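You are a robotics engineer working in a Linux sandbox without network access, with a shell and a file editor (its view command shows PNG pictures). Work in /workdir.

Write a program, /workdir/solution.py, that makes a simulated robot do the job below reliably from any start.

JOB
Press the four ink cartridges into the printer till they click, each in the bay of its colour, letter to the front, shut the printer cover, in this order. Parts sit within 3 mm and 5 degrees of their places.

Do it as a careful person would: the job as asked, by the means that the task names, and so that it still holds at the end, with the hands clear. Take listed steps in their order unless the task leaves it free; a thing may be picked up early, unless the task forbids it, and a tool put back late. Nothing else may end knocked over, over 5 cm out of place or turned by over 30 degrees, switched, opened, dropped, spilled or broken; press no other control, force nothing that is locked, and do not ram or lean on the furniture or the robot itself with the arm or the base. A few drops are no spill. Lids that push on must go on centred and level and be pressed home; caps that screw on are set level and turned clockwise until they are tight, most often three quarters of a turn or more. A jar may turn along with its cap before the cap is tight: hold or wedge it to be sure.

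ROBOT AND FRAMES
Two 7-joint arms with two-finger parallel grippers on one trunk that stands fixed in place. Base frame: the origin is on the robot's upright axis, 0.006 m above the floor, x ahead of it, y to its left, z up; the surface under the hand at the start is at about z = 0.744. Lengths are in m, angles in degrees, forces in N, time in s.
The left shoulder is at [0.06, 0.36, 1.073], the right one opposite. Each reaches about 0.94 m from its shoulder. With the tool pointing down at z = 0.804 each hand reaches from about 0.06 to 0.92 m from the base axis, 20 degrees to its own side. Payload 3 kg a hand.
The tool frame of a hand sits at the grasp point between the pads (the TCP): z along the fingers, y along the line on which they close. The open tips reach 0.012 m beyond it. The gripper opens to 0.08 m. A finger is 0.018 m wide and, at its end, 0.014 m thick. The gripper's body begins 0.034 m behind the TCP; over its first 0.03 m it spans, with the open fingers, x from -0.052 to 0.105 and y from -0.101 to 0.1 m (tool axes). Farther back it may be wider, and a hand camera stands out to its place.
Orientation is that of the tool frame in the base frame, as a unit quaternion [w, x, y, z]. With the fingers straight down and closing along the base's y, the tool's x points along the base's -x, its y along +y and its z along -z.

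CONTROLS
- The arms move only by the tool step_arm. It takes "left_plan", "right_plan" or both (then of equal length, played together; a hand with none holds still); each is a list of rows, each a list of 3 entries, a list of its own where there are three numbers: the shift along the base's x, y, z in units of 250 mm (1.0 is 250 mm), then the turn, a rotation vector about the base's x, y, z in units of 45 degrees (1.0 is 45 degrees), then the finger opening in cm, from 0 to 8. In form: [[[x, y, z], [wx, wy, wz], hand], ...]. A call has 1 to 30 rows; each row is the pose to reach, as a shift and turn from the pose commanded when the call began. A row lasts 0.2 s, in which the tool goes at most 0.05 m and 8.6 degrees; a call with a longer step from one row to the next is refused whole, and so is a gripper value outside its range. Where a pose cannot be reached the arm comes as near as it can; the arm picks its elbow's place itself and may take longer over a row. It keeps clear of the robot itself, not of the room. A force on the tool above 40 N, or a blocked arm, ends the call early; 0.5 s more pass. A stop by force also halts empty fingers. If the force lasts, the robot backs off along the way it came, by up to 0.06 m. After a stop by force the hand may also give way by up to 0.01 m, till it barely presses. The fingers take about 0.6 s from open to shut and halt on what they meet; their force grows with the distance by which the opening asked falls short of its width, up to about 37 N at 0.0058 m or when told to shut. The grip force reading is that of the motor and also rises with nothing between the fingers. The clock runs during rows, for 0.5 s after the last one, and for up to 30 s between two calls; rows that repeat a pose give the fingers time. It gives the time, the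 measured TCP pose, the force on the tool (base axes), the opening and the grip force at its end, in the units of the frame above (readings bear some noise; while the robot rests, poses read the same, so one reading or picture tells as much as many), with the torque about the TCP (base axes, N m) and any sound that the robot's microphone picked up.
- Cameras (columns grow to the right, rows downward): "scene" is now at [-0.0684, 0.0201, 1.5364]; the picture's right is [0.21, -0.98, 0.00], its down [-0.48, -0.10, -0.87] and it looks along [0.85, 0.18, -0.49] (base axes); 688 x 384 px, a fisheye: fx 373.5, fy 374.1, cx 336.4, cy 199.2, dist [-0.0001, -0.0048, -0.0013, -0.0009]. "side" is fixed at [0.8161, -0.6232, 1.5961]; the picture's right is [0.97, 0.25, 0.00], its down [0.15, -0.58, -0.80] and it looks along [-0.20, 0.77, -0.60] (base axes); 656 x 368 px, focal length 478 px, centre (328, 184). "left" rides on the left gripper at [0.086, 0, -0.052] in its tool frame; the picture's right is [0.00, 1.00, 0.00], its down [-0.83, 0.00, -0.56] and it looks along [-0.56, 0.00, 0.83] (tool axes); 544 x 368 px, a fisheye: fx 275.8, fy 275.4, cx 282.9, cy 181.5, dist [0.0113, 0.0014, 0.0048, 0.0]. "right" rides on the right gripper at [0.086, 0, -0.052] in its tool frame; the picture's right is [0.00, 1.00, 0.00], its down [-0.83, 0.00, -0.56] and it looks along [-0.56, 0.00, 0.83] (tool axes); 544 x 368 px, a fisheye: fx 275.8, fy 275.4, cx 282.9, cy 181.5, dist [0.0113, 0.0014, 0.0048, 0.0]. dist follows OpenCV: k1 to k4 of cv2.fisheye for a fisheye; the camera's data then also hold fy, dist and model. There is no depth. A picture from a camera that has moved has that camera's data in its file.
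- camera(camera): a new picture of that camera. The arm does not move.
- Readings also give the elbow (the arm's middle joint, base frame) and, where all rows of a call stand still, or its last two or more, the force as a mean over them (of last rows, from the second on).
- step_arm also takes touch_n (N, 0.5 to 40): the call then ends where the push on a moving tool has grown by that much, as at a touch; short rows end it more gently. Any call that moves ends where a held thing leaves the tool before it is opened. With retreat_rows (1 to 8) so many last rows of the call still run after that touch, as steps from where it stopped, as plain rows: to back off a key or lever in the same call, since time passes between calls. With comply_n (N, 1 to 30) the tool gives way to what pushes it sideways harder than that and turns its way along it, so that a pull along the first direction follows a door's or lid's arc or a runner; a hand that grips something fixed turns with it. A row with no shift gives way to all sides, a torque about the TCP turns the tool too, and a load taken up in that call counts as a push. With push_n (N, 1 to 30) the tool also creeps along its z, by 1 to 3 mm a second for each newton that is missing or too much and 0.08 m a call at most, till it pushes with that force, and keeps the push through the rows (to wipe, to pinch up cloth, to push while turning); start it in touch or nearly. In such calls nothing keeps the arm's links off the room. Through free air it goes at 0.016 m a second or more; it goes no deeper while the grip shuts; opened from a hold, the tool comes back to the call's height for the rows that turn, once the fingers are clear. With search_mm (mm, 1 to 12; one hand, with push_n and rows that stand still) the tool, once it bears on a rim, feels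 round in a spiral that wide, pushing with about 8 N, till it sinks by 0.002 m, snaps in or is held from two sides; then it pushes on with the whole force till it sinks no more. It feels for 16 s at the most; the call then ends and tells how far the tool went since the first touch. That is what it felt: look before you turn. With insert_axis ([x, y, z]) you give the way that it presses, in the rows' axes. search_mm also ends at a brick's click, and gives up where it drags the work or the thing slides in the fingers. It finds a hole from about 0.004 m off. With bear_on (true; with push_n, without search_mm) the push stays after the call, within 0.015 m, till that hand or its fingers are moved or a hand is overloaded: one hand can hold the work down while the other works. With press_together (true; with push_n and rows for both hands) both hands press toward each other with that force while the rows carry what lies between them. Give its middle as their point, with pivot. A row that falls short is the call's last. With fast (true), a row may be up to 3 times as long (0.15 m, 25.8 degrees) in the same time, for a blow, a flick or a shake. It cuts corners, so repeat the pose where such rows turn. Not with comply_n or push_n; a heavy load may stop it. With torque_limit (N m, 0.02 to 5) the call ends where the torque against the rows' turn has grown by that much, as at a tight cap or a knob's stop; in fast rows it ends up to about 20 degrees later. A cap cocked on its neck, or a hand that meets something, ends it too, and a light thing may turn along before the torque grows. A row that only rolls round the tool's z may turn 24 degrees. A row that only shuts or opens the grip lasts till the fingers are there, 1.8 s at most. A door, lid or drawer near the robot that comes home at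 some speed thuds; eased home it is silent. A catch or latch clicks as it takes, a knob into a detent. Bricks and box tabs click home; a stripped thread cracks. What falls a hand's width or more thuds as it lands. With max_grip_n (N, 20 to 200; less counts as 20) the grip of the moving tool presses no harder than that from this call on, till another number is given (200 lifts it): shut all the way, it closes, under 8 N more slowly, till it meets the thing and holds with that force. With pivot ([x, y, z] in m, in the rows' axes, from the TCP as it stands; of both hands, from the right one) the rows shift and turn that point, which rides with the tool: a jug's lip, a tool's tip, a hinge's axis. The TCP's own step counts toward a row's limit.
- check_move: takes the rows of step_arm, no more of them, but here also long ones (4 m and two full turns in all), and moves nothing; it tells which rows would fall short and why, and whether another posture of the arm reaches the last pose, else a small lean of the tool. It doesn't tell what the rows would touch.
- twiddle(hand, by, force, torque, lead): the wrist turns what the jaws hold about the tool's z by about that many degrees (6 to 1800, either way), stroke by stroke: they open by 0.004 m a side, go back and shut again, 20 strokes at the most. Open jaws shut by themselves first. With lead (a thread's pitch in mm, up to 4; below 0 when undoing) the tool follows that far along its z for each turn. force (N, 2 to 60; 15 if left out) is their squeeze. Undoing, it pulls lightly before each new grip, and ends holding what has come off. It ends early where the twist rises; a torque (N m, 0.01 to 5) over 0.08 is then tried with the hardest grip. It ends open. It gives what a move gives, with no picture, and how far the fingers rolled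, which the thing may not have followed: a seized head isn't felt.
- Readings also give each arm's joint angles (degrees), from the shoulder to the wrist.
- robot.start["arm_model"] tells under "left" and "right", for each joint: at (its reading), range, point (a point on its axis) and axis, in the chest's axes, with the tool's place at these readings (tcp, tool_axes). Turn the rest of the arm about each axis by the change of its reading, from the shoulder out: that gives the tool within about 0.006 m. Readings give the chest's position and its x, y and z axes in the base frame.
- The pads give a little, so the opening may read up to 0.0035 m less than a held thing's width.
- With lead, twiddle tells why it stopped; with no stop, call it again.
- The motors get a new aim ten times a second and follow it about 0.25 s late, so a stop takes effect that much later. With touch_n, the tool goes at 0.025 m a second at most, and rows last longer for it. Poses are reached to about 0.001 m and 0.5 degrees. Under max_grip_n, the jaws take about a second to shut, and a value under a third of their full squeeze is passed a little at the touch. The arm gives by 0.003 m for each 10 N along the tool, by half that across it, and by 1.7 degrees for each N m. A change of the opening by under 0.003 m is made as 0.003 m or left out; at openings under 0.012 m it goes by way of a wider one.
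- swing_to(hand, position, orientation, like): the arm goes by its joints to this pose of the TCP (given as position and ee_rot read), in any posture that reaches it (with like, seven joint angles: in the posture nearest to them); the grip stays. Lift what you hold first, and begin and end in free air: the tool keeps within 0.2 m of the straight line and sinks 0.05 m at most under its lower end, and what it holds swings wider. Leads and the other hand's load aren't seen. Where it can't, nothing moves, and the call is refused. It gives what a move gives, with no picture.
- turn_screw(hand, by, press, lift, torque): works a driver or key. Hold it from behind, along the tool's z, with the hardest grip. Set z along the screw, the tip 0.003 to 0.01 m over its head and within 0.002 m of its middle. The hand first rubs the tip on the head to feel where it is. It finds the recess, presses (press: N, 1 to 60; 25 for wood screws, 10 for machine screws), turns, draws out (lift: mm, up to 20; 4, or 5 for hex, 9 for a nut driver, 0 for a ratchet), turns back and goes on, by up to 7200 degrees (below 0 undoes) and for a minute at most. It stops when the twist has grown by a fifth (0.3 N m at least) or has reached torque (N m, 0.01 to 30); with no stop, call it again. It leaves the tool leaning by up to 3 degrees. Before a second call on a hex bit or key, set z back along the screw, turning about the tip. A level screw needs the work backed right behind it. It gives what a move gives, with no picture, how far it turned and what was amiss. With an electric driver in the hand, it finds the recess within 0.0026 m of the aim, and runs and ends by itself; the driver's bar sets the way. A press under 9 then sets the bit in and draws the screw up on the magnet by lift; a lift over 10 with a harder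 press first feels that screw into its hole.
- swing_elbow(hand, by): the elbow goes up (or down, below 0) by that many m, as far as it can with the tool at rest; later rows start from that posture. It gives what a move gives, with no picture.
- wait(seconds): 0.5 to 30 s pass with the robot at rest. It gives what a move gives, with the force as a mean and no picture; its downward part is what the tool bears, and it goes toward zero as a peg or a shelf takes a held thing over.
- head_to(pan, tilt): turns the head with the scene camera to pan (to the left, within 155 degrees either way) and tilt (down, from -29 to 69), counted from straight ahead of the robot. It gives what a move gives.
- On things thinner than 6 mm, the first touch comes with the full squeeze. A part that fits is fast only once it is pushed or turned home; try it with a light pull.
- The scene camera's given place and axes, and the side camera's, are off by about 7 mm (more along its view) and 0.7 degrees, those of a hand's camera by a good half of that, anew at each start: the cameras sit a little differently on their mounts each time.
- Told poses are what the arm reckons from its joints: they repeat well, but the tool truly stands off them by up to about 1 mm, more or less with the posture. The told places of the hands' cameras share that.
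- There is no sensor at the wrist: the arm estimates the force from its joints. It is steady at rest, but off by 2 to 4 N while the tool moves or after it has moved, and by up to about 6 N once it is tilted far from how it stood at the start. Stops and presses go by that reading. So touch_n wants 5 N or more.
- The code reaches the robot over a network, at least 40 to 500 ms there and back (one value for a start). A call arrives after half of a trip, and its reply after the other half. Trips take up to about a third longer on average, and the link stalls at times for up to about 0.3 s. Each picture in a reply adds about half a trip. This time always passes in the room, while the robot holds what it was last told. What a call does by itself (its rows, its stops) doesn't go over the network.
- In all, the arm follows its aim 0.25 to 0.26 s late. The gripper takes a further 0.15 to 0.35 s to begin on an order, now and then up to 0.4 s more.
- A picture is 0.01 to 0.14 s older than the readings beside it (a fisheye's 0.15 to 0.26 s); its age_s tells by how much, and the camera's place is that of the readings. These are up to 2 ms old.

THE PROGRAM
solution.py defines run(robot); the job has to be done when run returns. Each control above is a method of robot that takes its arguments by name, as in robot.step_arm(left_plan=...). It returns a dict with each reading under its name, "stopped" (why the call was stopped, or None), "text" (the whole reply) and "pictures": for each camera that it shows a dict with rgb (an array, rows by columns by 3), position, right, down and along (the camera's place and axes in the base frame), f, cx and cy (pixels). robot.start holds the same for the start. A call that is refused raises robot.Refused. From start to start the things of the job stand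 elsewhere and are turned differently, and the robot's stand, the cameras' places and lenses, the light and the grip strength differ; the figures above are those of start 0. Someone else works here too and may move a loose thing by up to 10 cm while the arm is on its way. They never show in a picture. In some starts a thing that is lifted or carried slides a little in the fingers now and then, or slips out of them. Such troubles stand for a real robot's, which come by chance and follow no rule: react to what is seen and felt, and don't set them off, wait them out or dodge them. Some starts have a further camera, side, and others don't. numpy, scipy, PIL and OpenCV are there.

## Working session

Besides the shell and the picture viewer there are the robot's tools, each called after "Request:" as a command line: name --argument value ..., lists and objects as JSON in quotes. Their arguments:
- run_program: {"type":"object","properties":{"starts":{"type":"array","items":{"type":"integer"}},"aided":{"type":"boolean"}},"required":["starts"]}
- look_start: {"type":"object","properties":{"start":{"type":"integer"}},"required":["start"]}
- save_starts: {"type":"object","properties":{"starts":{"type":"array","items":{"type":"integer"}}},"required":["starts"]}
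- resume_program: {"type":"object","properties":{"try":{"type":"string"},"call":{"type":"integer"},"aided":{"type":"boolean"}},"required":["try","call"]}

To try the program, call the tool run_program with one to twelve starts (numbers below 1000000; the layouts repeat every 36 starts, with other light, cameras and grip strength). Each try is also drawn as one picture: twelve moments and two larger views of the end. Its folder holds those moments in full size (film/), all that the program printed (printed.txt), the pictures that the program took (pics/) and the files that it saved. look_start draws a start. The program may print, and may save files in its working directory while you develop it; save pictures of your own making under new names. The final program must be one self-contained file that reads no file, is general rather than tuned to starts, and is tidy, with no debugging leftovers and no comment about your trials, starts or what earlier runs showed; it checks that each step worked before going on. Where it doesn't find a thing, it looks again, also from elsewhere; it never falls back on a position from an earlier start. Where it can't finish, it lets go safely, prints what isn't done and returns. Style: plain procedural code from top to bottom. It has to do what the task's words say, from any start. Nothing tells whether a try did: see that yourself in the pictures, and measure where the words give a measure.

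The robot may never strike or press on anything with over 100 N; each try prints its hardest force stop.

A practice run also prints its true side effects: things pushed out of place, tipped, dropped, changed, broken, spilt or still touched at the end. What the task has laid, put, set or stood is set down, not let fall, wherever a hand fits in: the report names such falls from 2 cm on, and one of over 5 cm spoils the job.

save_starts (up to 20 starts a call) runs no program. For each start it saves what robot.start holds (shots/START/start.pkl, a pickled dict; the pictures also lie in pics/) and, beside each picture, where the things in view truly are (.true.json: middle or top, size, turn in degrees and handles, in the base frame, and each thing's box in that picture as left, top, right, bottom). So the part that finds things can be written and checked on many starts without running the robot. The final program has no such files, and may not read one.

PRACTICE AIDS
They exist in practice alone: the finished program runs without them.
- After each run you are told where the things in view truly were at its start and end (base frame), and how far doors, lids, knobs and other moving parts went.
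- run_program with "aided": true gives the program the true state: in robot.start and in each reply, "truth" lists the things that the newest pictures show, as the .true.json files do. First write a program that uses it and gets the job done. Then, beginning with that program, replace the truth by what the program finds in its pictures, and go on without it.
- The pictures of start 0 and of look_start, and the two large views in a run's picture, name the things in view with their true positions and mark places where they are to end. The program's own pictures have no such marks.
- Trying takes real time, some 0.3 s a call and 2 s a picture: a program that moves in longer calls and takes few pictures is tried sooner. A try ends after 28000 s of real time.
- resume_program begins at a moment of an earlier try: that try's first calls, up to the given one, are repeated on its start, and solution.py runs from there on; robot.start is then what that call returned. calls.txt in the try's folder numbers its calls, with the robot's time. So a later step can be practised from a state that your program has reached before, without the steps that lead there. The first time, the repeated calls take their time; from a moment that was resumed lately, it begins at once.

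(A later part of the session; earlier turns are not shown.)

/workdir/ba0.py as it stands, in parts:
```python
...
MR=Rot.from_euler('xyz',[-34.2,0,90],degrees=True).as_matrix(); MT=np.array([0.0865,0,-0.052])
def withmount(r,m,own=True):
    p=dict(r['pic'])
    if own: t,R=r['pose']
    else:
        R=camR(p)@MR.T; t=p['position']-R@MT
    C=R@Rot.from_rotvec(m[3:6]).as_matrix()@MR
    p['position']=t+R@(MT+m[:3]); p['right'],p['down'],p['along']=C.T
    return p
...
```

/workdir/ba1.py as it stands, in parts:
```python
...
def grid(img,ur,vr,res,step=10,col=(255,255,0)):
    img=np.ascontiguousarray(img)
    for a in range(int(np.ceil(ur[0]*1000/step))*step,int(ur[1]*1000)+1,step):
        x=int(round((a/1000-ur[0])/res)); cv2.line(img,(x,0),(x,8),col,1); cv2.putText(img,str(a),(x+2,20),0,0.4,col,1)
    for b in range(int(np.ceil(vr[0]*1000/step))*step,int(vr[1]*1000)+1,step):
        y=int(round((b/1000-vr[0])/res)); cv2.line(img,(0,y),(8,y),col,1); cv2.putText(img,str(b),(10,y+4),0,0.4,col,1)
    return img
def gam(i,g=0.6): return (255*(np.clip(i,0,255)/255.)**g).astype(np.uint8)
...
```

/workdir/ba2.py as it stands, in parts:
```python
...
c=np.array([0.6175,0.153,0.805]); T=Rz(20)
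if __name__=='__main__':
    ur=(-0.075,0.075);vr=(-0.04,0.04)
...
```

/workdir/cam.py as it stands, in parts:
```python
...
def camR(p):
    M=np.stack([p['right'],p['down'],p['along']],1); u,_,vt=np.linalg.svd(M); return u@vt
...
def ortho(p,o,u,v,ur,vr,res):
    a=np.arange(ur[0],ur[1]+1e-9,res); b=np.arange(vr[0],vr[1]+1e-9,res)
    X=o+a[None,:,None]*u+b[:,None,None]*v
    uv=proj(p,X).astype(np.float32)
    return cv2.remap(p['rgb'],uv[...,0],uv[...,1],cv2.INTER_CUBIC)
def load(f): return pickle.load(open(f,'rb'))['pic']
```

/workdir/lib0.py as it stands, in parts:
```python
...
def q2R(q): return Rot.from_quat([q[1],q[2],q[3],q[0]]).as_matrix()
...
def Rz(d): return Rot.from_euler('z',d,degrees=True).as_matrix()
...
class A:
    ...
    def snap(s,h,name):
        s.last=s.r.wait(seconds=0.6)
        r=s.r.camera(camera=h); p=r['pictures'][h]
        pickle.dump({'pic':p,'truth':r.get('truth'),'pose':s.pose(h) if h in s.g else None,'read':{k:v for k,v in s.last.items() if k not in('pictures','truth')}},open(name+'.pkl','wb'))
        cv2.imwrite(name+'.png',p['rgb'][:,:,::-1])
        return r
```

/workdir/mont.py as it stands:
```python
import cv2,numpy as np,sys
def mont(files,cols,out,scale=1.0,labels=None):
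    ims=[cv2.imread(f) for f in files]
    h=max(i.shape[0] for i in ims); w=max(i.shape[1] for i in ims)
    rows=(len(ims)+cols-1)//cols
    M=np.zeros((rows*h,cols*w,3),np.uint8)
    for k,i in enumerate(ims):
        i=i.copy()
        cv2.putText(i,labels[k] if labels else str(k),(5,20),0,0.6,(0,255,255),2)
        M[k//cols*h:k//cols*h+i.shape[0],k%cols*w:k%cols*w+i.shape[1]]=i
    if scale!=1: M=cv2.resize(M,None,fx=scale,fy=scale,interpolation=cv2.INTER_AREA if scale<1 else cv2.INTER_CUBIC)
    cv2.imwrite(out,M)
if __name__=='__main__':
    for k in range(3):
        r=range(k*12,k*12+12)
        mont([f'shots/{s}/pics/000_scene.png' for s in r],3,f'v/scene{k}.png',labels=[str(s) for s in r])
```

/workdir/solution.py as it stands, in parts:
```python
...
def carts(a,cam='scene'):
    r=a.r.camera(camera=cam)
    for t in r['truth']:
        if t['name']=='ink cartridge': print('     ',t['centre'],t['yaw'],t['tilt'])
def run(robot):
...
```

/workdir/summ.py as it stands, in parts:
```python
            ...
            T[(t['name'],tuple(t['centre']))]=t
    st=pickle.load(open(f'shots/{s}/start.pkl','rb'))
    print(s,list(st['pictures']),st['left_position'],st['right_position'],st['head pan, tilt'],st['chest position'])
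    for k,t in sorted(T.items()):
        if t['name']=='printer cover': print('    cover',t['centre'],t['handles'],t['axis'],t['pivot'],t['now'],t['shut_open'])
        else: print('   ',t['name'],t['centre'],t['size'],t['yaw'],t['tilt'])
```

```bash
cd /workdir; python3 - <<'E'
import re
L=open('runs/006_start0/printed.txt').read().split('\n')
for l in L:
    if re.match(r'\s+\[0',l): continue
    l=re.sub(r'right to \[.*?\] ','',l); l=re.sub(r'\[[-\d., ]{25,}\]$','',l); l=l.replace("the force on the tool changed by as much as was asked; the commanded pose now lies on the row's line, as far along as the tool got",'TOUCH').replace('stop None','')
    if l.strip()=='>>  []': continue
    print(l[:260])
E
```

```text
at [0.6239 0.1362 0.9555] rot err 0.32 F [0.9, -1.4, 0.6] w 0.023  t 3.4 
at [0.6223 0.1363 0.843 ] rot err 0.66 F [1.2, 0.8, 3.1] w 0.023 stop stopped in row 6 (right hand): the force on the tool passed its limit at 84 N (the readings are from after the stop); the commanded pose is now the measured one t 5.0 
at [0.6229 0.1367 0.8433] rot err 0.87 F [1.5, -0.8, 2.2] w 0.023 stop stopped in row 2 (right hand): TOUCH t 7.4 
at [0.6228 0.1366 0.8438] rot err 0.51 F [1.0, -0.7, 2.1] w 0.0  t 9.4 
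28.1
at [0.624  0.1357 0.854 ] rot err 0.26 F [3.0, -0.2, 1.5] w 0.0  t 10.4 
at [0.6232 0.1362 0.9804] rot err 0.00 F [1.1, -0.8, 1.2] w 0.0  t 13.1 
at [ 0.7575 -0.1829  0.9799] rot err 0.34 F [0.0, 0.8, 0.5] w 0.0  t 15.4 
at [ 0.7574 -0.1822  0.9003] rot err 0.27 F [1.5, 0.2, 0.8] w 0.0  t 17.0 
at [ 0.7573 -0.1821  0.8796] rot err 0.14 F [1.7, 0.0, 1.3] w 0.0  t 21.1 
depth 0.01539999999999997
at [ 0.7574 -0.1821  0.8678] rot err 0.11 F [-0.1, -1.1, 0.2] w 0.0  t 23.1 
depth 0.027200000000000002 
at [ 0.7573 -0.1821  0.8553] rot err 0.11 F [0.3, 0.6, 1.7] w 0.0  t 25.1 
depth 0.03970000000000007 [8.71729915e-05 4.24693020e-04 1.43000000e-02]
at [ 0.757  -0.1824  0.853 ] rot err 0.00 F [0.1, 0.5, 0.7] w 0.0 stop stopped in row 5 (right hand): TOUCH t 26.7 
depth 0.04200000000000004 
at [ 0.7571 -0.1823  0.853 ] rot err 0.00 F [0.1, 0.6, 0.5] w 0.0241  t 30.0 
at [ 0.7573 -0.1824  0.8832] rot err 0.16 F [-0.8, -1.4, -0.2] w 0.0241  t 31.3 
at [ 0.7573 -0.1826  0.8834] rot err 0.00 F [-1.0, -1.6, 0.0] w 0.0  t 32.9 
at [ 0.7568 -0.1829  0.8531] rot err 0.16 F [1.5, -0.6, 2.1] w 0.0 stop stopped in row 18 (right hand): TOUCH t 37.2 
top 9.999999999998899e-05
at [ 0.7571 -0.1827  0.8593] rot err 0.16 F [0.9, -1.4, 0.2] w 0.0  t 38.1 
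at [ 0.7569 -0.1831  0.8532] rot err 0.16 F [0.9, -0.2, 2.2] w 0.0 stop stopped in row 8 (right hand): TOUCH t 40.3 
top 0.00019999999999997797
at [ 0.7569 -0.1827  0.8587] rot err 0.16 F [0.9, -0.5, -1.3] w 0.0  t 41.2 
at [ 0.7569 -0.183   0.8533] rot err 0.16 F [0.5, -0.7, -0.3] w 0.0 stop stopped in row 9 (right hand): TOUCH t 43.6 
top 0.00029999999999996696
at [ 0.7567 -0.1826  0.8585] rot err 0.16 F [0.9, 0.1, 0.5] w 0.0  t 44.5 
at [ 0.7569 -0.1827  0.8532] rot err 0.16 F [0.1, -0.6, 4.7] w 0.0 stop stopped in row 11 (right hand): TOUCH t 47.3 
top 0.00019999999999997797
at [ 0.7571 -0.1827  0.8578] rot err 0.16 F [0.7, 0.3, 0.2] w 0.0  t 48.2 
at [ 0.757 -0.182  0.941] rot err 0.57 F [2.2, -1.6, -0.8] w 0.0796  t 49.4 
at [ 0.6001 -0.1001  1.0001] rot err 0.11 F [0.6, -0.4, 0.2] w 0.0796  t 52.5 
at [0.5863 0.0525 1.005 ] rot err 0.31 F [0.5, -0.5, 1.4] w 0.0796  t 55.9 
at [0.6351 0.1021 0.9552] rot err 0.12 F [0.4, 0.4, 1.6] w 0.0227  t 58.8 
at [0.6364 0.1027 0.8442] rot err 0.32 F [0.9, -0.3, 2.2] w 0.0227 stop stopped in row 6 (right hand): the force on the tool passed its limit at 68 N (the readings are from after the stop); the commanded pose is now the measured one t 60.4 
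at [0.6365 0.1027 0.8442] rot err 0.22 F [0.1, 0.5, 1.9] w 0.0227 stop stopped in row 2 (right hand): TOUCH t 62.8 
at [0.6365 0.1027 0.8442] rot err 0.00 F [0.6, 0.1, 0.6] w 0.0  t 64.6 
28.4
at [0.6358 0.1026 0.855 ] rot err 0.00 F [0.7, 0.7, 0.1] w 0.0  t 65.6 
at [0.6358 0.1015 0.9803] rot err 0.36 F [0.5, -1.3, 0.6] w 0.0  t 68.3 
at [ 0.6002 -0.0289  0.9793] rot err 0.22 F [0.5, -1.0, 0.2] w 0.0  t 71.7 
at [ 0.755  -0.1549  0.9804] rot err 0.36 F [0.7, -0.1, 1.1] w 0.0  t 74.7 
at [ 0.7551 -0.1556  0.9003] rot err 0.30 F [0.6, 0.5, 0.2] w 0.0  t 76.5 
at [ 0.7551 -0.1553  0.8794] rot err 0.30 F [0.6, 0.1, 2.2] w 0.0  t 80.5 
depth 0.015600000000000058
at [ 0.755  -0.1552  0.8676] rot err 0.00 F [-0.2, -0.9, 1.4] w 0.0  t 82.6 
depth 0.02739999999999998 [-9.51872010e-05 -7.77747826e-05  2.66000000e-02]
at [ 0.7554 -0.1548  0.856 ] rot err 0.00 F [1.0, 0.4, 1.3] w 0.0  t 84.5 
depth 0.039000000000000035 
at [ 0.7556 -0.1558  0.8531] rot err 0.11 F [2.0, -0.3, 0.8] w 0.0 stop stopped in row 5 (right hand): TOUCH t 86.1 
depth 0.04190000000000005 
at [ 0.7557 -0.1557  0.8531] rot err 0.47 F [2.5, -0.1, 0.2] w 0.0241  t 89.3 
at [ 0.7554 -0.1559  0.8826] rot err 0.00 F [1.1, -0.5, 0.2] w 0.0241  t 90.7 
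at [ 0.7553 -0.1559  0.8826] rot err 0.00 F [1.1, -0.5, 0.4] w 0.0  t 92.3 
at [ 0.7553 -0.1551  0.853 ] rot err 0.00 F [1.4, 0.0, 1.0] w 0.0 stop stopped in row 18 (right hand): TOUCH t 96.6 
top 0.0
at [ 0.755  -0.1552  0.8586] rot err 0.11 F [1.9, 0.0, -1.2] w 0.0  t 97.5 
at [ 0.7554 -0.1549  0.8531] rot err 0.36 F [1.9, 0.5, 0.4] w 0.0 stop stopped in row 7 (right hand): TOUCH t 99.5 
top 9.999999999998899e-05
at [ 0.7553 -0.1551  0.8584] rot err 0.00 F [1.4, 0.8, 0.3] w 0.0  t 100.5 
at [ 0.7554 -0.1549  0.8532] rot err 0.11 F [-0.7, -0.6, 1.6] w 0.0 stop stopped in row 9 (right hand): TOUCH t 102.8 
top 0.00019999999999997797
at [ 0.7551 -0.1549  0.8583] rot err 0.11 F [-0.6, -0.2, 0.5] w 0.0  t 103.7 
at [ 0.7558 -0.1547  0.8531] rot err 0.00 F [0.0, 0.3, 2.2] w 0.0 stop stopped in row 12 (right hand): TOUCH t 106.6 
top 9.999999999998899e-05
at [ 0.7555 -0.1546  0.8579] rot err 0.00 F [0.6, 1.3, -1.6] w 0.0  t 107.6 
at [ 0.7549 -0.1564  0.9413] rot err 0.11 F [0.5, -1.0, 0.2] w 0.0796  t 108.7 
at [ 0.6007 -0.0999  0.9999] rot err 0.16 F [0.5, 1.1, 0.4] w 0.0796  t 112.4 
at [0.5613 0.1199 1.0048] rot err 0.26 F [2.5, -1.7, 1.2] w 0.0796  t 116.5 
at [0.611  0.169  0.9552] rot err 0.37 F [2.1, -1.0, 1.6] w 0.0227  t 119.5 
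at [0.611  0.1702 0.8352] rot err 0.25 F [0.7, -0.9, 0.7] w 0.0227  t 121.3 
at [0.6112 0.1704 0.8022] rot err 0.30 F [0.9, -0.2, 2.2] w 0.0227  t 124.5 
at [0.6112 0.1706 0.8025] rot err 0.11 F [0.9, 0.0, 2.3] w 0.0151  t 126.2 
36.5
at [0.6112 0.1692 0.8553] rot err 0.11 F [-0.1, -0.5, 0.4] w 0.0151  t 128.0 
at [0.6113 0.1704 0.98  ] rot err 0.00 F [2.0, -0.2, 0.8] w 0.0151  t 130.7 
at [ 0.6002 -0.0311  0.9797] rot err 0.53 F [1.3, 1.5, 1.0] w 0.0151  t 134.1 
at [ 0.7545 -0.129   0.9803] rot err 0.26 F [1.6, 0.1, 0.4] w 0.0151  t 137.1 
at [ 0.7553 -0.1316  0.9003] rot err 0.27 F [1.2, -0.5, 0.2] w 0.0151  t 138.9 
at [ 0.7551 -0.1305  0.8943] rot err 0.26 F [-0.4, -0.8, 2.5] w 0.0151 stop stopped in row 6 (right hand): TOUCH t 142.1 
depth 0.0007000000000000339
depth 0.01639999999999997 [-0.00138339 -0.0002193   0.0376    ] [1.4, 0.2, 2.4] 145.6
at [ 0.7534 -0.1309  0.8785] rot err 0.00 F [1.5, 0.7, 1.7] w 0.0151 stop stopped in row 4 (right hand): TOUCH t 146.9 
depth 0.01650000000000007 
at [ 0.7534 -0.1309  0.8785] rot err 0.00 F [0.7, 1.0, 1.7] w 0.0245  t 150.1 
at [ 0.7532 -0.1311  0.9088] rot err 0.00 F [1.4, -1.0, -0.3] w 0.0245  t 151.5 
at [ 0.7532 -0.131   0.9089] rot err 0.00 F [1.3, -1.0, -0.3] w 0.0  t 153.3 
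at [ 0.7531 -0.131   0.8933] rot err 0.00 F [0.4, -0.3, 2.5] w 0.0 stop stopped in row 10 (right hand): TOUCH t 155.9 
top 0.0403
at [ 0.7529 -0.1307  0.8995] rot err 0.00 F [0.4, -0.7, -0.6] w 0.0  t 156.8 
at [ 0.7533 -0.1305  0.8928] rot err 0.11 F [-0.6, -1.4, 0.9] w 0.0 stop stopped in row 8 (right hand): TOUCH t 159.1 
top 0.03980000000000006
at [ 0.7536 -0.1305  0.8988] rot err 0.11 F [0.1, -2.4, -0.2] w 0.0  t 160.0 
at [ 0.7536 -0.1302  0.8917] rot err 0.11 F [2.1, -2.9, 1.5] w 0.0 stop stopped in row 10 (right hand): TOUCH t 162.7 
top 0.03870000000000007
at [ 0.7537 -0.1313  0.8971] rot err 0.11 F [2.6, -1.5, 0.2] w 0.0  t 163.6 
at [ 0.7536 -0.131   0.8844] rot err 0.16 F [-0.7, -1.9, 4.8] w 0.0 stop stopped in row 15 (right hand): TOUCH t 167.1 
   >>  [('heard', 'snap')]
top 0.031399999999999983
at [ 0.7536 -0.1311  0.8893] rot err 0.16 F [0.1, -1.0, 0.3] w 0.0  t 168.0 
at [ 0.7544 -0.1306  0.9419] rot err 0.26 F [2.5, 1.4, 0.4] w 0.0799  t 169.5 
at [ 0.5997 -0.0985  0.9995] rot err 0.23 F [0.1, -0.1, 1.5] w 0.0799  t 173.2 
at [0.6    0.2021 0.9556] rot err 0.12 F [0.3, -0.5, 0.9] w 0.0227  t 176.1 
at [0.5987 0.2043 0.8353] rot err 0.00 F [1.3, -1.9, 1.1] w 0.0227  t 178.7 
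at [0.5984 0.2037 0.8024] rot err 0.17 F [0.2, 0.1, 1.3] w 0.0227  t 181.8 
at [0.5983 0.2037 0.8024] rot err 0.11 F [0.0, 0.3, 1.3] w 0.0151  t 183.6 
36.7
at [0.5988 0.203  0.8546] rot err 0.00 F [1.4, -0.6, 0.7] w 0.0151  t 185.4 
at [0.5992 0.2041 0.9798] rot err 0.00 F [1.3, -1.6, -1.0] w 0.0151  t 188.1 
at [ 0.76   -0.2072  0.9803] rot err 0.44 F [1.7, 1.5, 0.6] w 0.0151  t 191.1 
at [ 0.7608 -0.2075  0.9006] rot err 0.23 F [0.7, -0.8, -0.9] w 0.0151  t 192.8 
at [ 0.7604 -0.2081  0.8916] rot err 0.23 F [1.8, -1.3, 1.3] w 0.0151 stop stopped in row 7 (right hand): TOUCH t 196.2 
depth 0.0034000000000000696
depth 0.01650000000000007 [-0.00099031 -0.00105084  0.0375    ] [-1.2, -0.1, 1.4] 199.3
at [ 0.7593 -0.2085  0.8781] rot err 0.11 F [-0.2, 0.2, 0.4] w 0.0151 stop stopped in row 4 (right hand): TOUCH t 200.7 
depth 0.016900000000000026 
at [ 0.7593 -0.2085  0.8781] rot err 0.00 F [-1.0, 0.3, 1.0] w 0.0245  t 203.9 
at [ 0.7592 -0.2083  0.9085] rot err 0.11 F [0.7, 0.2, -1.2] w 0.0245  t 205.3 
at [ 0.7591 -0.2084  0.9082] rot err 0.11 F [0.6, 0.1, -0.8] w 0.0  t 206.9 
at [ 0.7601 -0.2082  0.8928] rot err 0.00 F [1.4, -0.5, 1.5] w 0.0 stop stopped in row 11 (right hand): TOUCH t 209.8 
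top 0.03980000000000006
at [ 0.7591 -0.2084  0.8986] rot err 0.00 F [-0.1, -2.1, -0.4] w 0.0  t 210.7 
at [ 0.7598 -0.2085  0.8917] rot err 0.00 F [0.2, -2.6, 0.6] w 0.0 stop stopped in row 9 (right hand): TOUCH t 213.0 
top 0.03870000000000007
at [ 0.7595 -0.2086  0.8984] rot err 0.00 F [0.4, -0.6, 0.4] w 0.0  t 213.9 
at [ 0.76   -0.2084  0.8903] rot err 0.00 F [1.6, -1.0, 1.4] w 0.0 stop stopped in row 10 (right hand): TOUCH t 216.6 
top 0.0373
at [ 0.7592 -0.2085  0.8967] rot err 0.00 F [-0.1, -0.7, -0.4] w 0.0  t 217.5 
at [ 0.7597 -0.2084  0.8842] rot err 0.16 F [0.0, -0.7, 3.1] w 0.0 stop stopped in row 14 (right hand): TOUCH t 220.9 
   >>  [('heard', 'snap')]
top 0.031200000000000006
at [ 0.7596 -0.2085  0.8893] rot err 0.16 F [-1.0, -0.4, 0.5] w 0.0  t 221.8 
at [ 0.7596 -0.2071  0.942 ] rot err 0.23 F [2.1, -0.4, 0.5] w 0.0799  t 223.3 
at [ 0.6003 -0.1009  0.9987] rot err 0.20 F [1.3, -0.6, 2.5] w 0.0799  t 226.4 
```

```bash
cd /workdir; cat > top.py <<'E'
from cam import *
import json,glob
def truth(s):
    T={}
    for f in glob.glob(f'/workdir/shots/{s}/pics/*.true.json'):
        for t in json.load(open(f))['things']: T[(t['name'],tuple(t['centre']))]=t
    T=list(T.values()); cov=[t for t in T if t['name']=='printer cover'][0]
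    piv=np.array(cov['pivot']); ax=cov['axis']
    return dict(piv=piv,yaw=np.degrees(np.arctan2(-ax[0],ax[1])),desk=piv[2]-0.139,open=cov['now'],carts=[t for t in T if t['name']=='ink cartridge'])
if __name__=='__main__':
    ims=[]
    for s in (5,7,9,13,14,16,18,34,21,22,27,10):
        st=pickle.load(open(f'shots/{s}/start.pkl','rb')); t=truth(s)
        i=ortho(st['pictures']['left'],np.array([0,0,t['desk']]),np.array([0,-1.,0]),np.array([-1.,0,0]),(-0.45,0.25),(-1.0,-0.3),0.0015)
        i=(255*(i/255.)**0.7).astype(np.uint8).copy()
        px=lambda p:(int((0.45-p[1])/0.0015),int((1.0-p[0])/0.0015))
        P=Rz(t['yaw']); cs=[px(t['piv']+P@[a,b,0]) for a,b in((-0.16,0.18),(0.1,0.18),(0.1,-0.18),(-0.16,-0.18))]
        cv2.polylines(i,[np.array(cs)],True,(255,0,0),1)
        cv2.circle(i,px((0.06,-0.36)),int(0.80/0.0015),(0,255,0),1); cv2.circle(i,px((0.06,0.36)),int(0.80/0.0015),(0,0,255),1)
        cv2.drawMarker(i,px((0.45,0)),(255,0,255),0,10)
        cv2.putText(i,str(s),(5,20),0,0.7,(255,255,0),2); ims.append(i)
    cv2.imwrite('v/a.png',np.vstack([np.hstack(ims[k:k+4]) for k in (0,4,8)])[:,:,::-1])
E
python3 top.py
```

```text
(no output)
```

View /workdir/v/a.png

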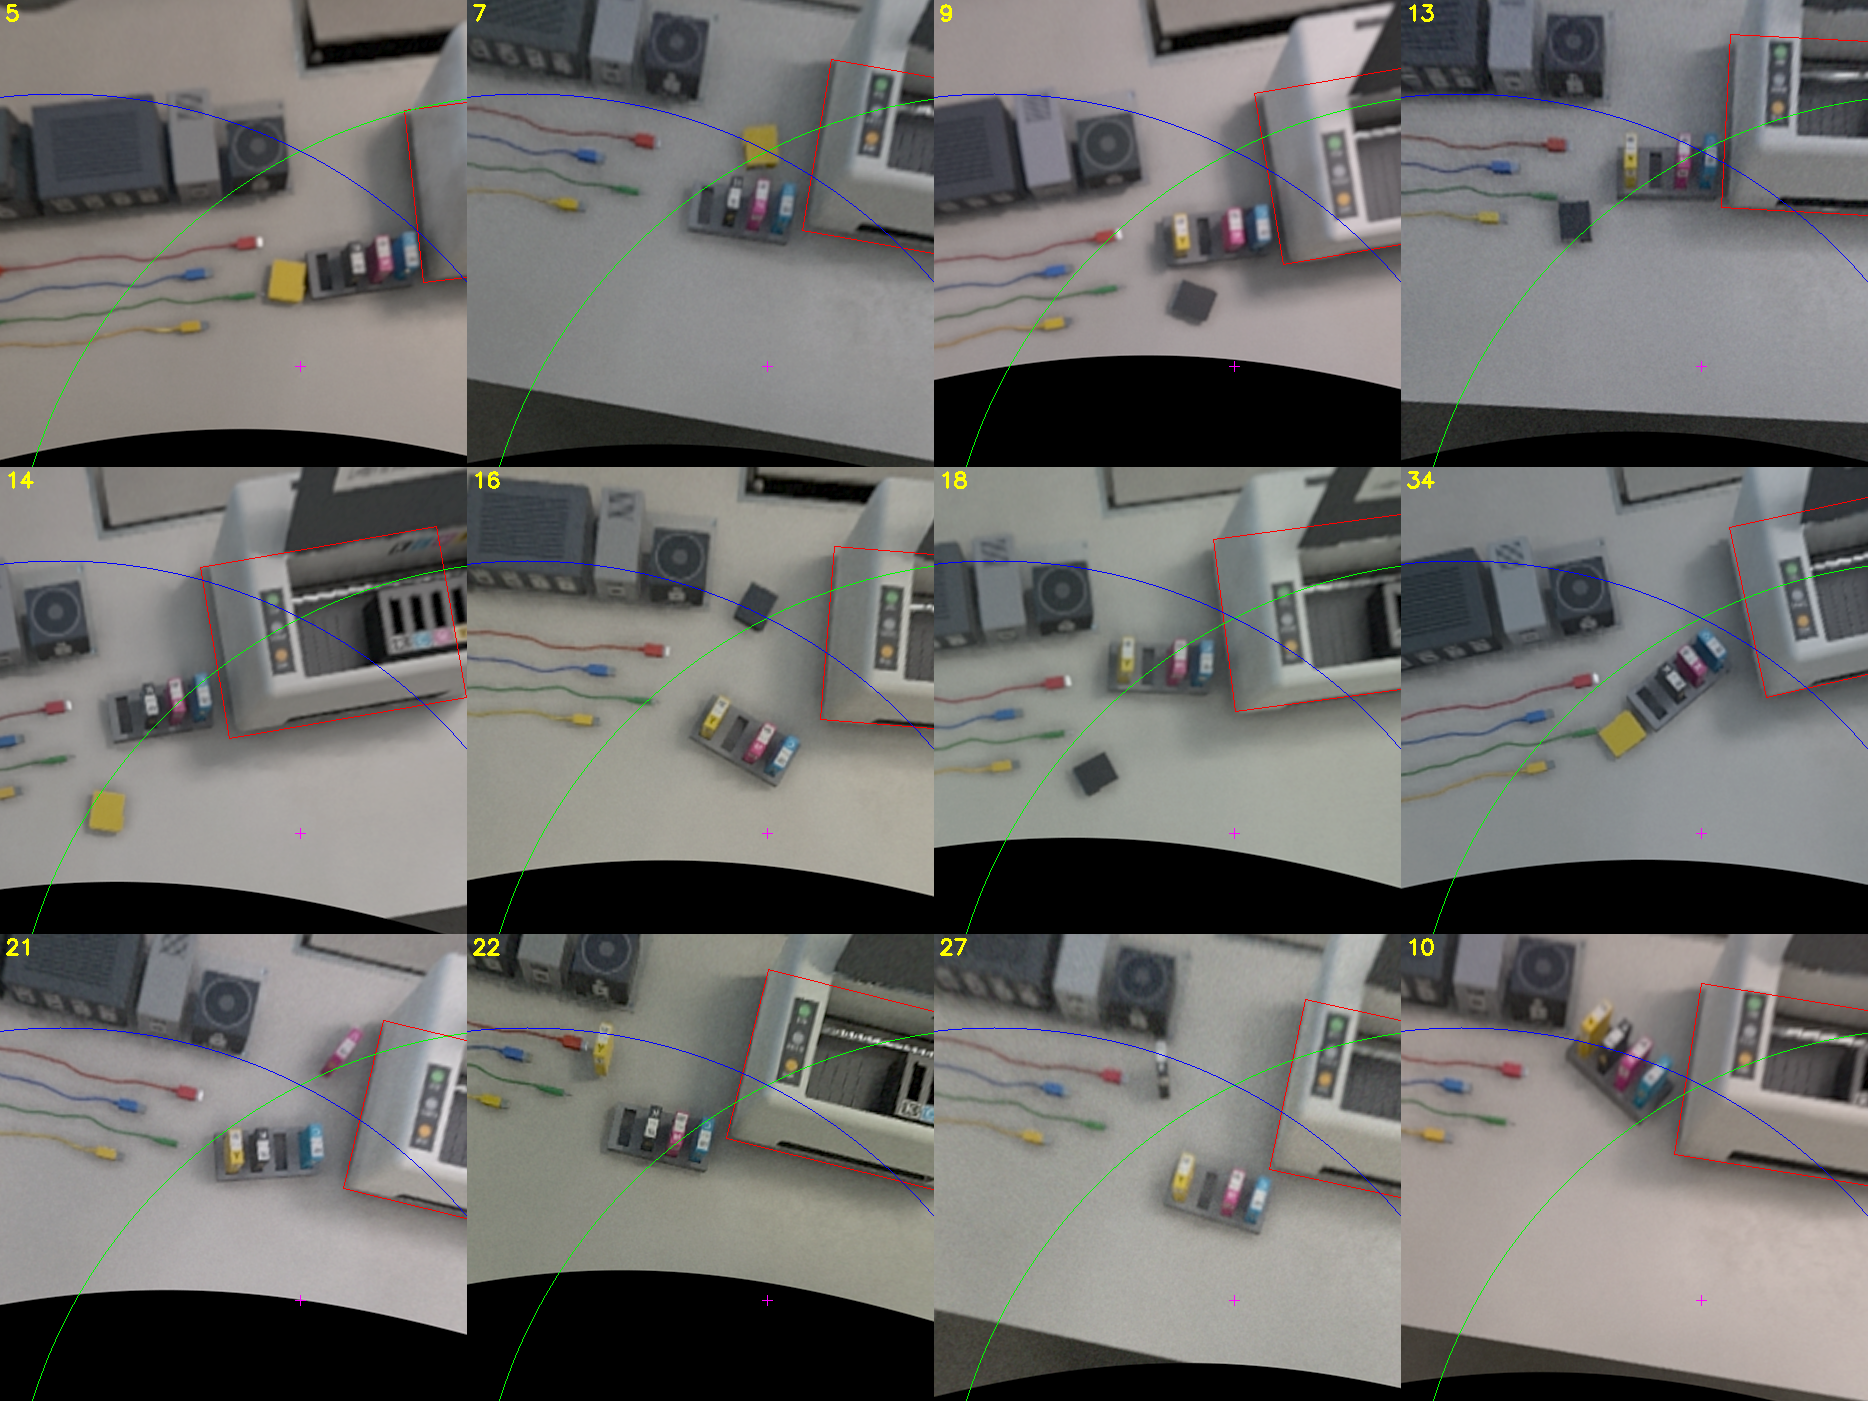

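```bash
cd /workdir; cat > ba3.py <<'E'
from ba1 import *
x=np.load('mount0.npy')
def L(n):
    r=pickle.load(open(d+n+'.pkl','rb')); p=withmount(r,x[:6],False); R=camR(r['pic'])@MR.T; t=r['pic']['position']-R@np.array([0.0866,0.00015,-0.0525]); return p,t,R,r
if __name__=='__main__':
    ims=[]
    ur=(-0.07,0.07);vr=(-0.03,0.02)
    for n in ('f0','f2.4','f5','f8'):
        p,t,R,r=L(n); ims.append(grid(gam(ortho(p,t+0.009*R[:,0],R[:,1],R[:,2],ur,vr,0.0002),0.7),ur,vr,0.0002))
    A=np.vstack([np.hstack(ims[:2]),np.hstack(ims[2:])])
    ims=[]
    ur=(-0.14,0.14);vr=(-0.22,0.02)
    for n,k in (('h0',0),('h1',1)):
        p,t,R,r=L(n); t=np.array(r['read']['left_position']); R=q2R(r['read']['left_ee_rot'])
        ims.append(grid(gam(ortho(p,t,R[:,k],R[:,2],ur,vr,0.0004),0.7),ur,vr,0.0004,20,(255,0,0)))
    B=np.hstack(ims)
    cv2.imwrite('v/a.png',np.vstack([A,B])[:,:,::-1])
E
python3 ba3.py
```

```text
(no output)
```

View /workdir/v/a.png

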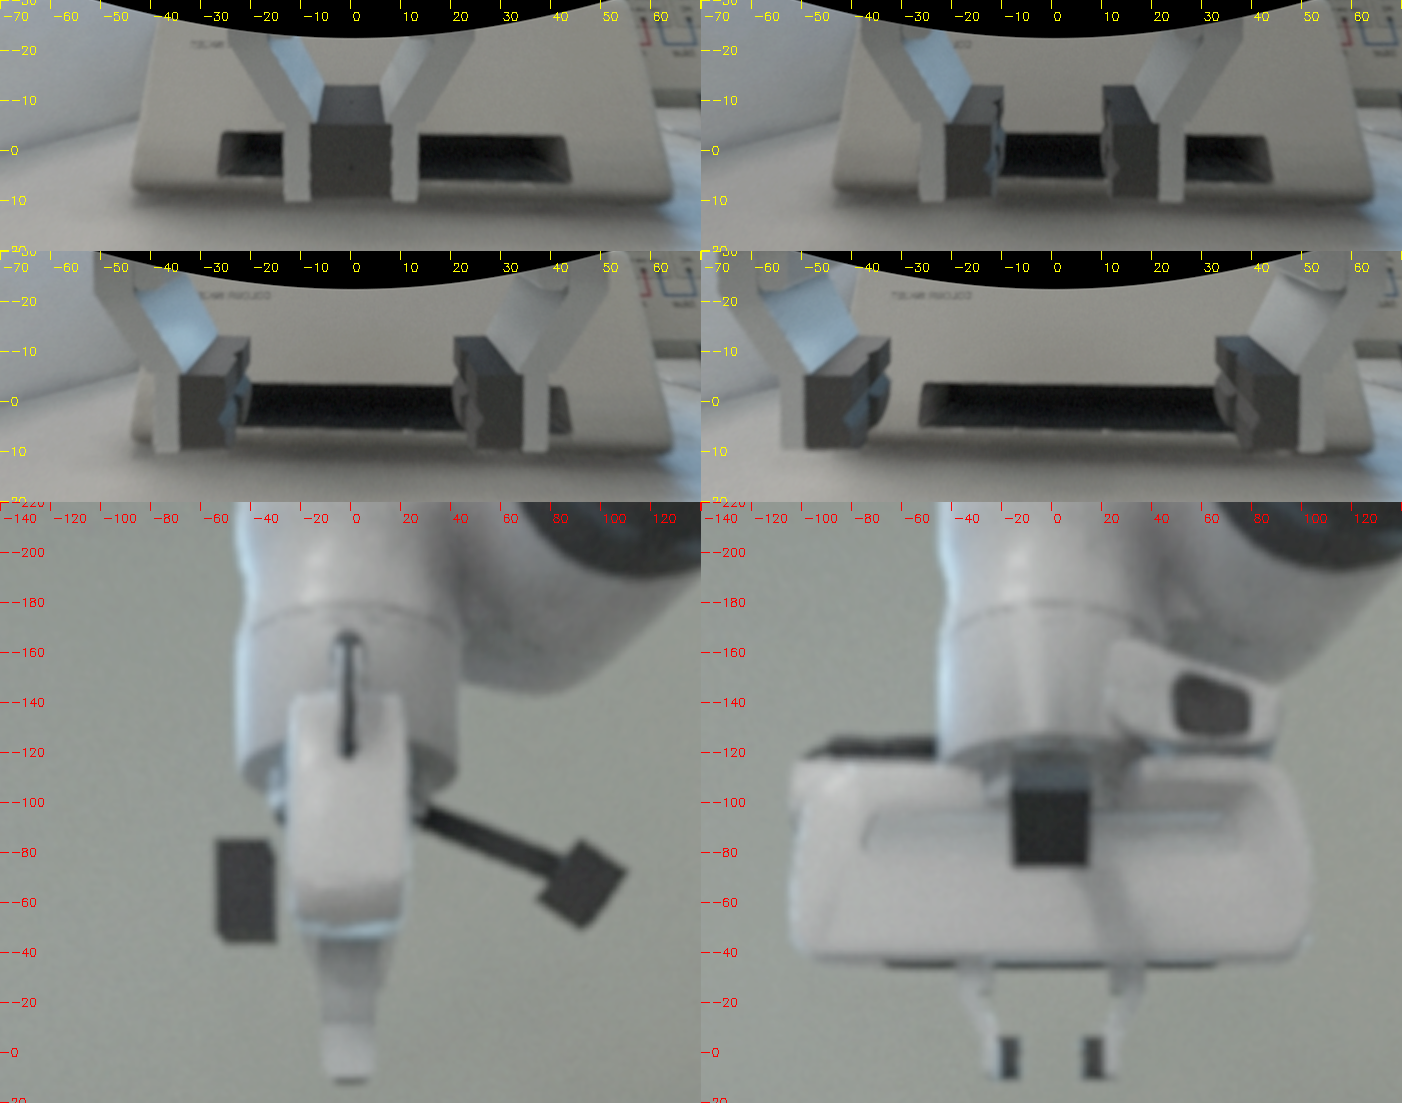

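```bash
cd /workdir; cat > ba4.py <<'E'
from ba3 import *
ims=[]
ur=(-0.2,0.2);vr=(-0.11,0.18)
p=L('p12')[0]
A=grid(gam(ortho(p,piv+[0,0,-0.004],-Q[:,1],-Q[:,0],ur,vr,0.0005),0.7),ur,vr,0.0005,20,(255,0,0))
a=np.radians(112.1); rad=Q@[-np.cos(a),0,np.sin(a)]; nrm=Q@[-np.sin(a),0,-np.cos(a)]*np.array([1,1,1])
p=load('runs/003_start0/p6.pkl')
st=pickle.load(open('shots/0/start.pkl','rb')); p=withmount({'pic':st['pictures']['right']},x[:6],False)
vr=(-0.2,0.09)
B=grid(gam(ortho(p,piv,-Q[:,1],-rad,ur,vr,0.0005),0.7),ur,vr,0.0005,20,(255,0,0))
ims=[]
ur=(-0.4,0.0);vr=(-0.95,-0.72)
for n in ('c0','c7'):
    ims.append(grid(gam(ortho(L(n)[0],np.array([0,0,0.744+0.06]),np.array([0,-1.,0]),np.array([-1.,0,0]),ur,vr,0.0005),0.7),ur,vr,0.0005,20,(255,0,0)))
cv2.imwrite('v/a.png',np.vstack([np.hstack([A,B]),np.hstack(ims)])[:,:,::-1])
E
python3 ba4.py
```

```text
(no output)
```

View /workdir/v/a.png

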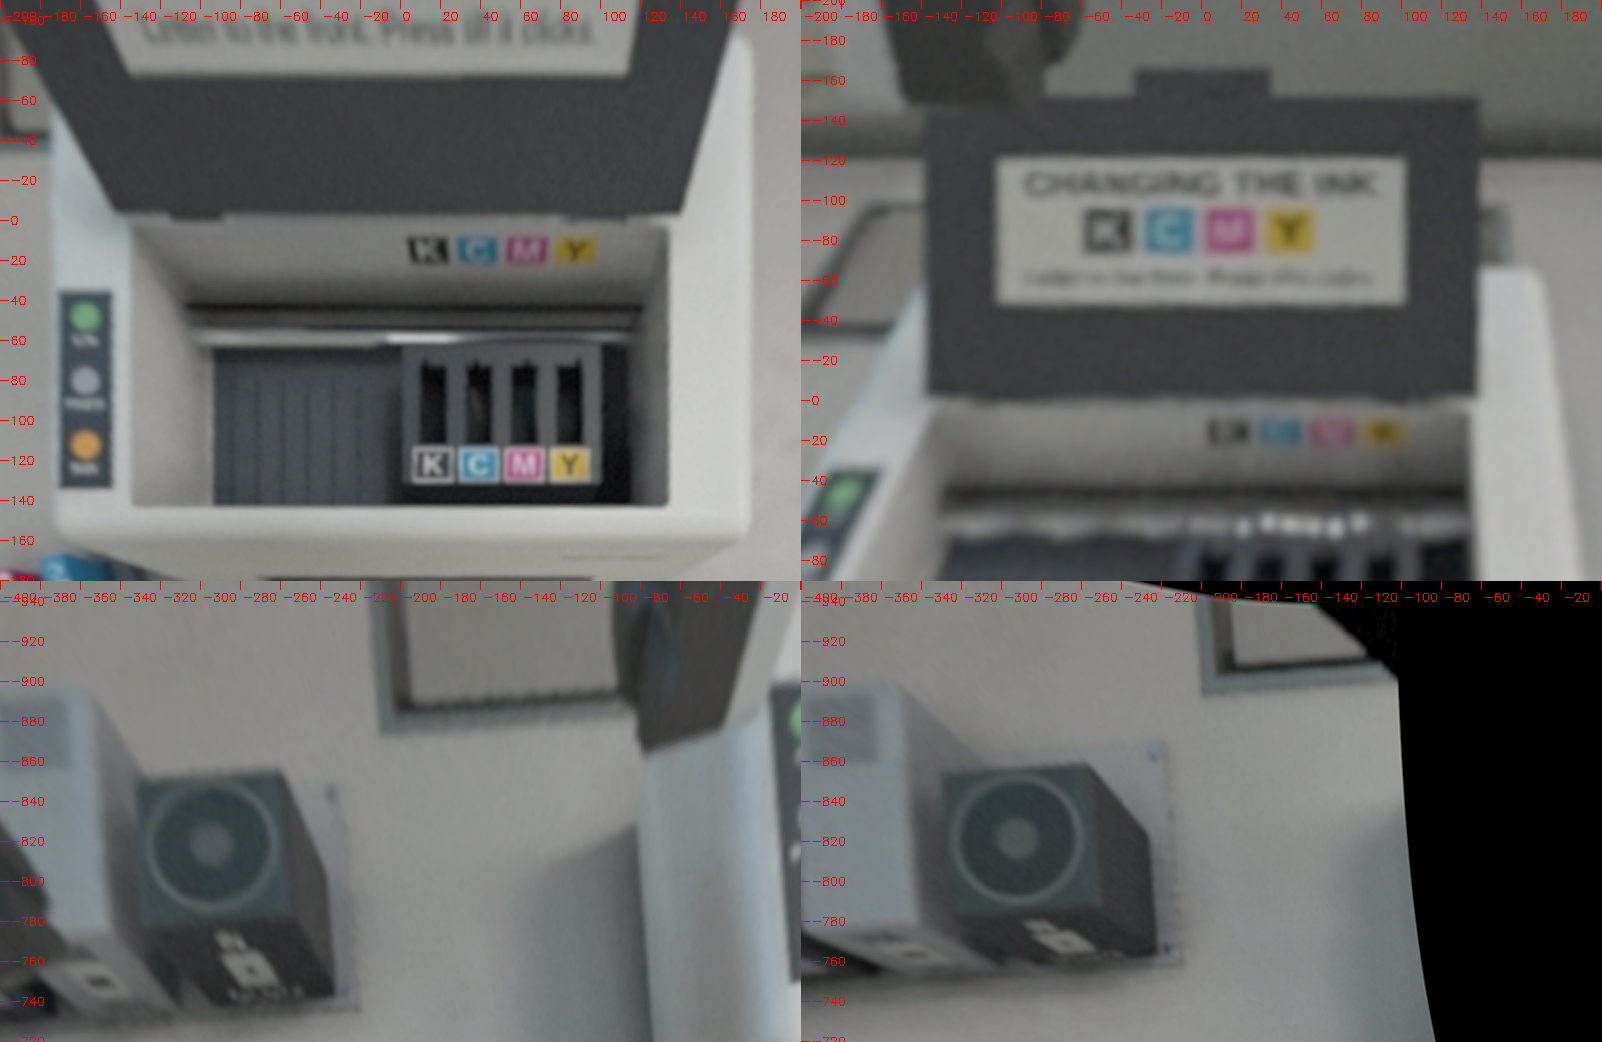

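```bash
cd /workdir
cat > t1.py <<'E'
from top import *
from ba1 import grid,gam
ims=[]
for s in (0,1,2,3,4,8,10,11,14,15,19,22,29,31,33,34):
    st=pickle.load(open(f'shots/{s}/start.pkl','rb')); t=truth(s); P=Rz(t['yaw'])
    ur=(-0.1,0.55);vr=(-0.35,0.5)
    i=grid(gam(ortho(st['pictures']['right'],np.r_[t['piv'][:2],t['desk']],-P[:,1],-P[:,0],ur,vr,0.003),0.7),ur,vr,0.003,100,(255,0,0))
    cv2.putText(i,str(s),(150,270),0,0.7,(255,255,0),2); ims.append(i)
cv2.imwrite('v/a.png',np.vstack([np.hstack(ims[k:k+8]) for k in (0,8)])[:,:,::-1])
E
python3 t1.py
```

```text
(no output)
```

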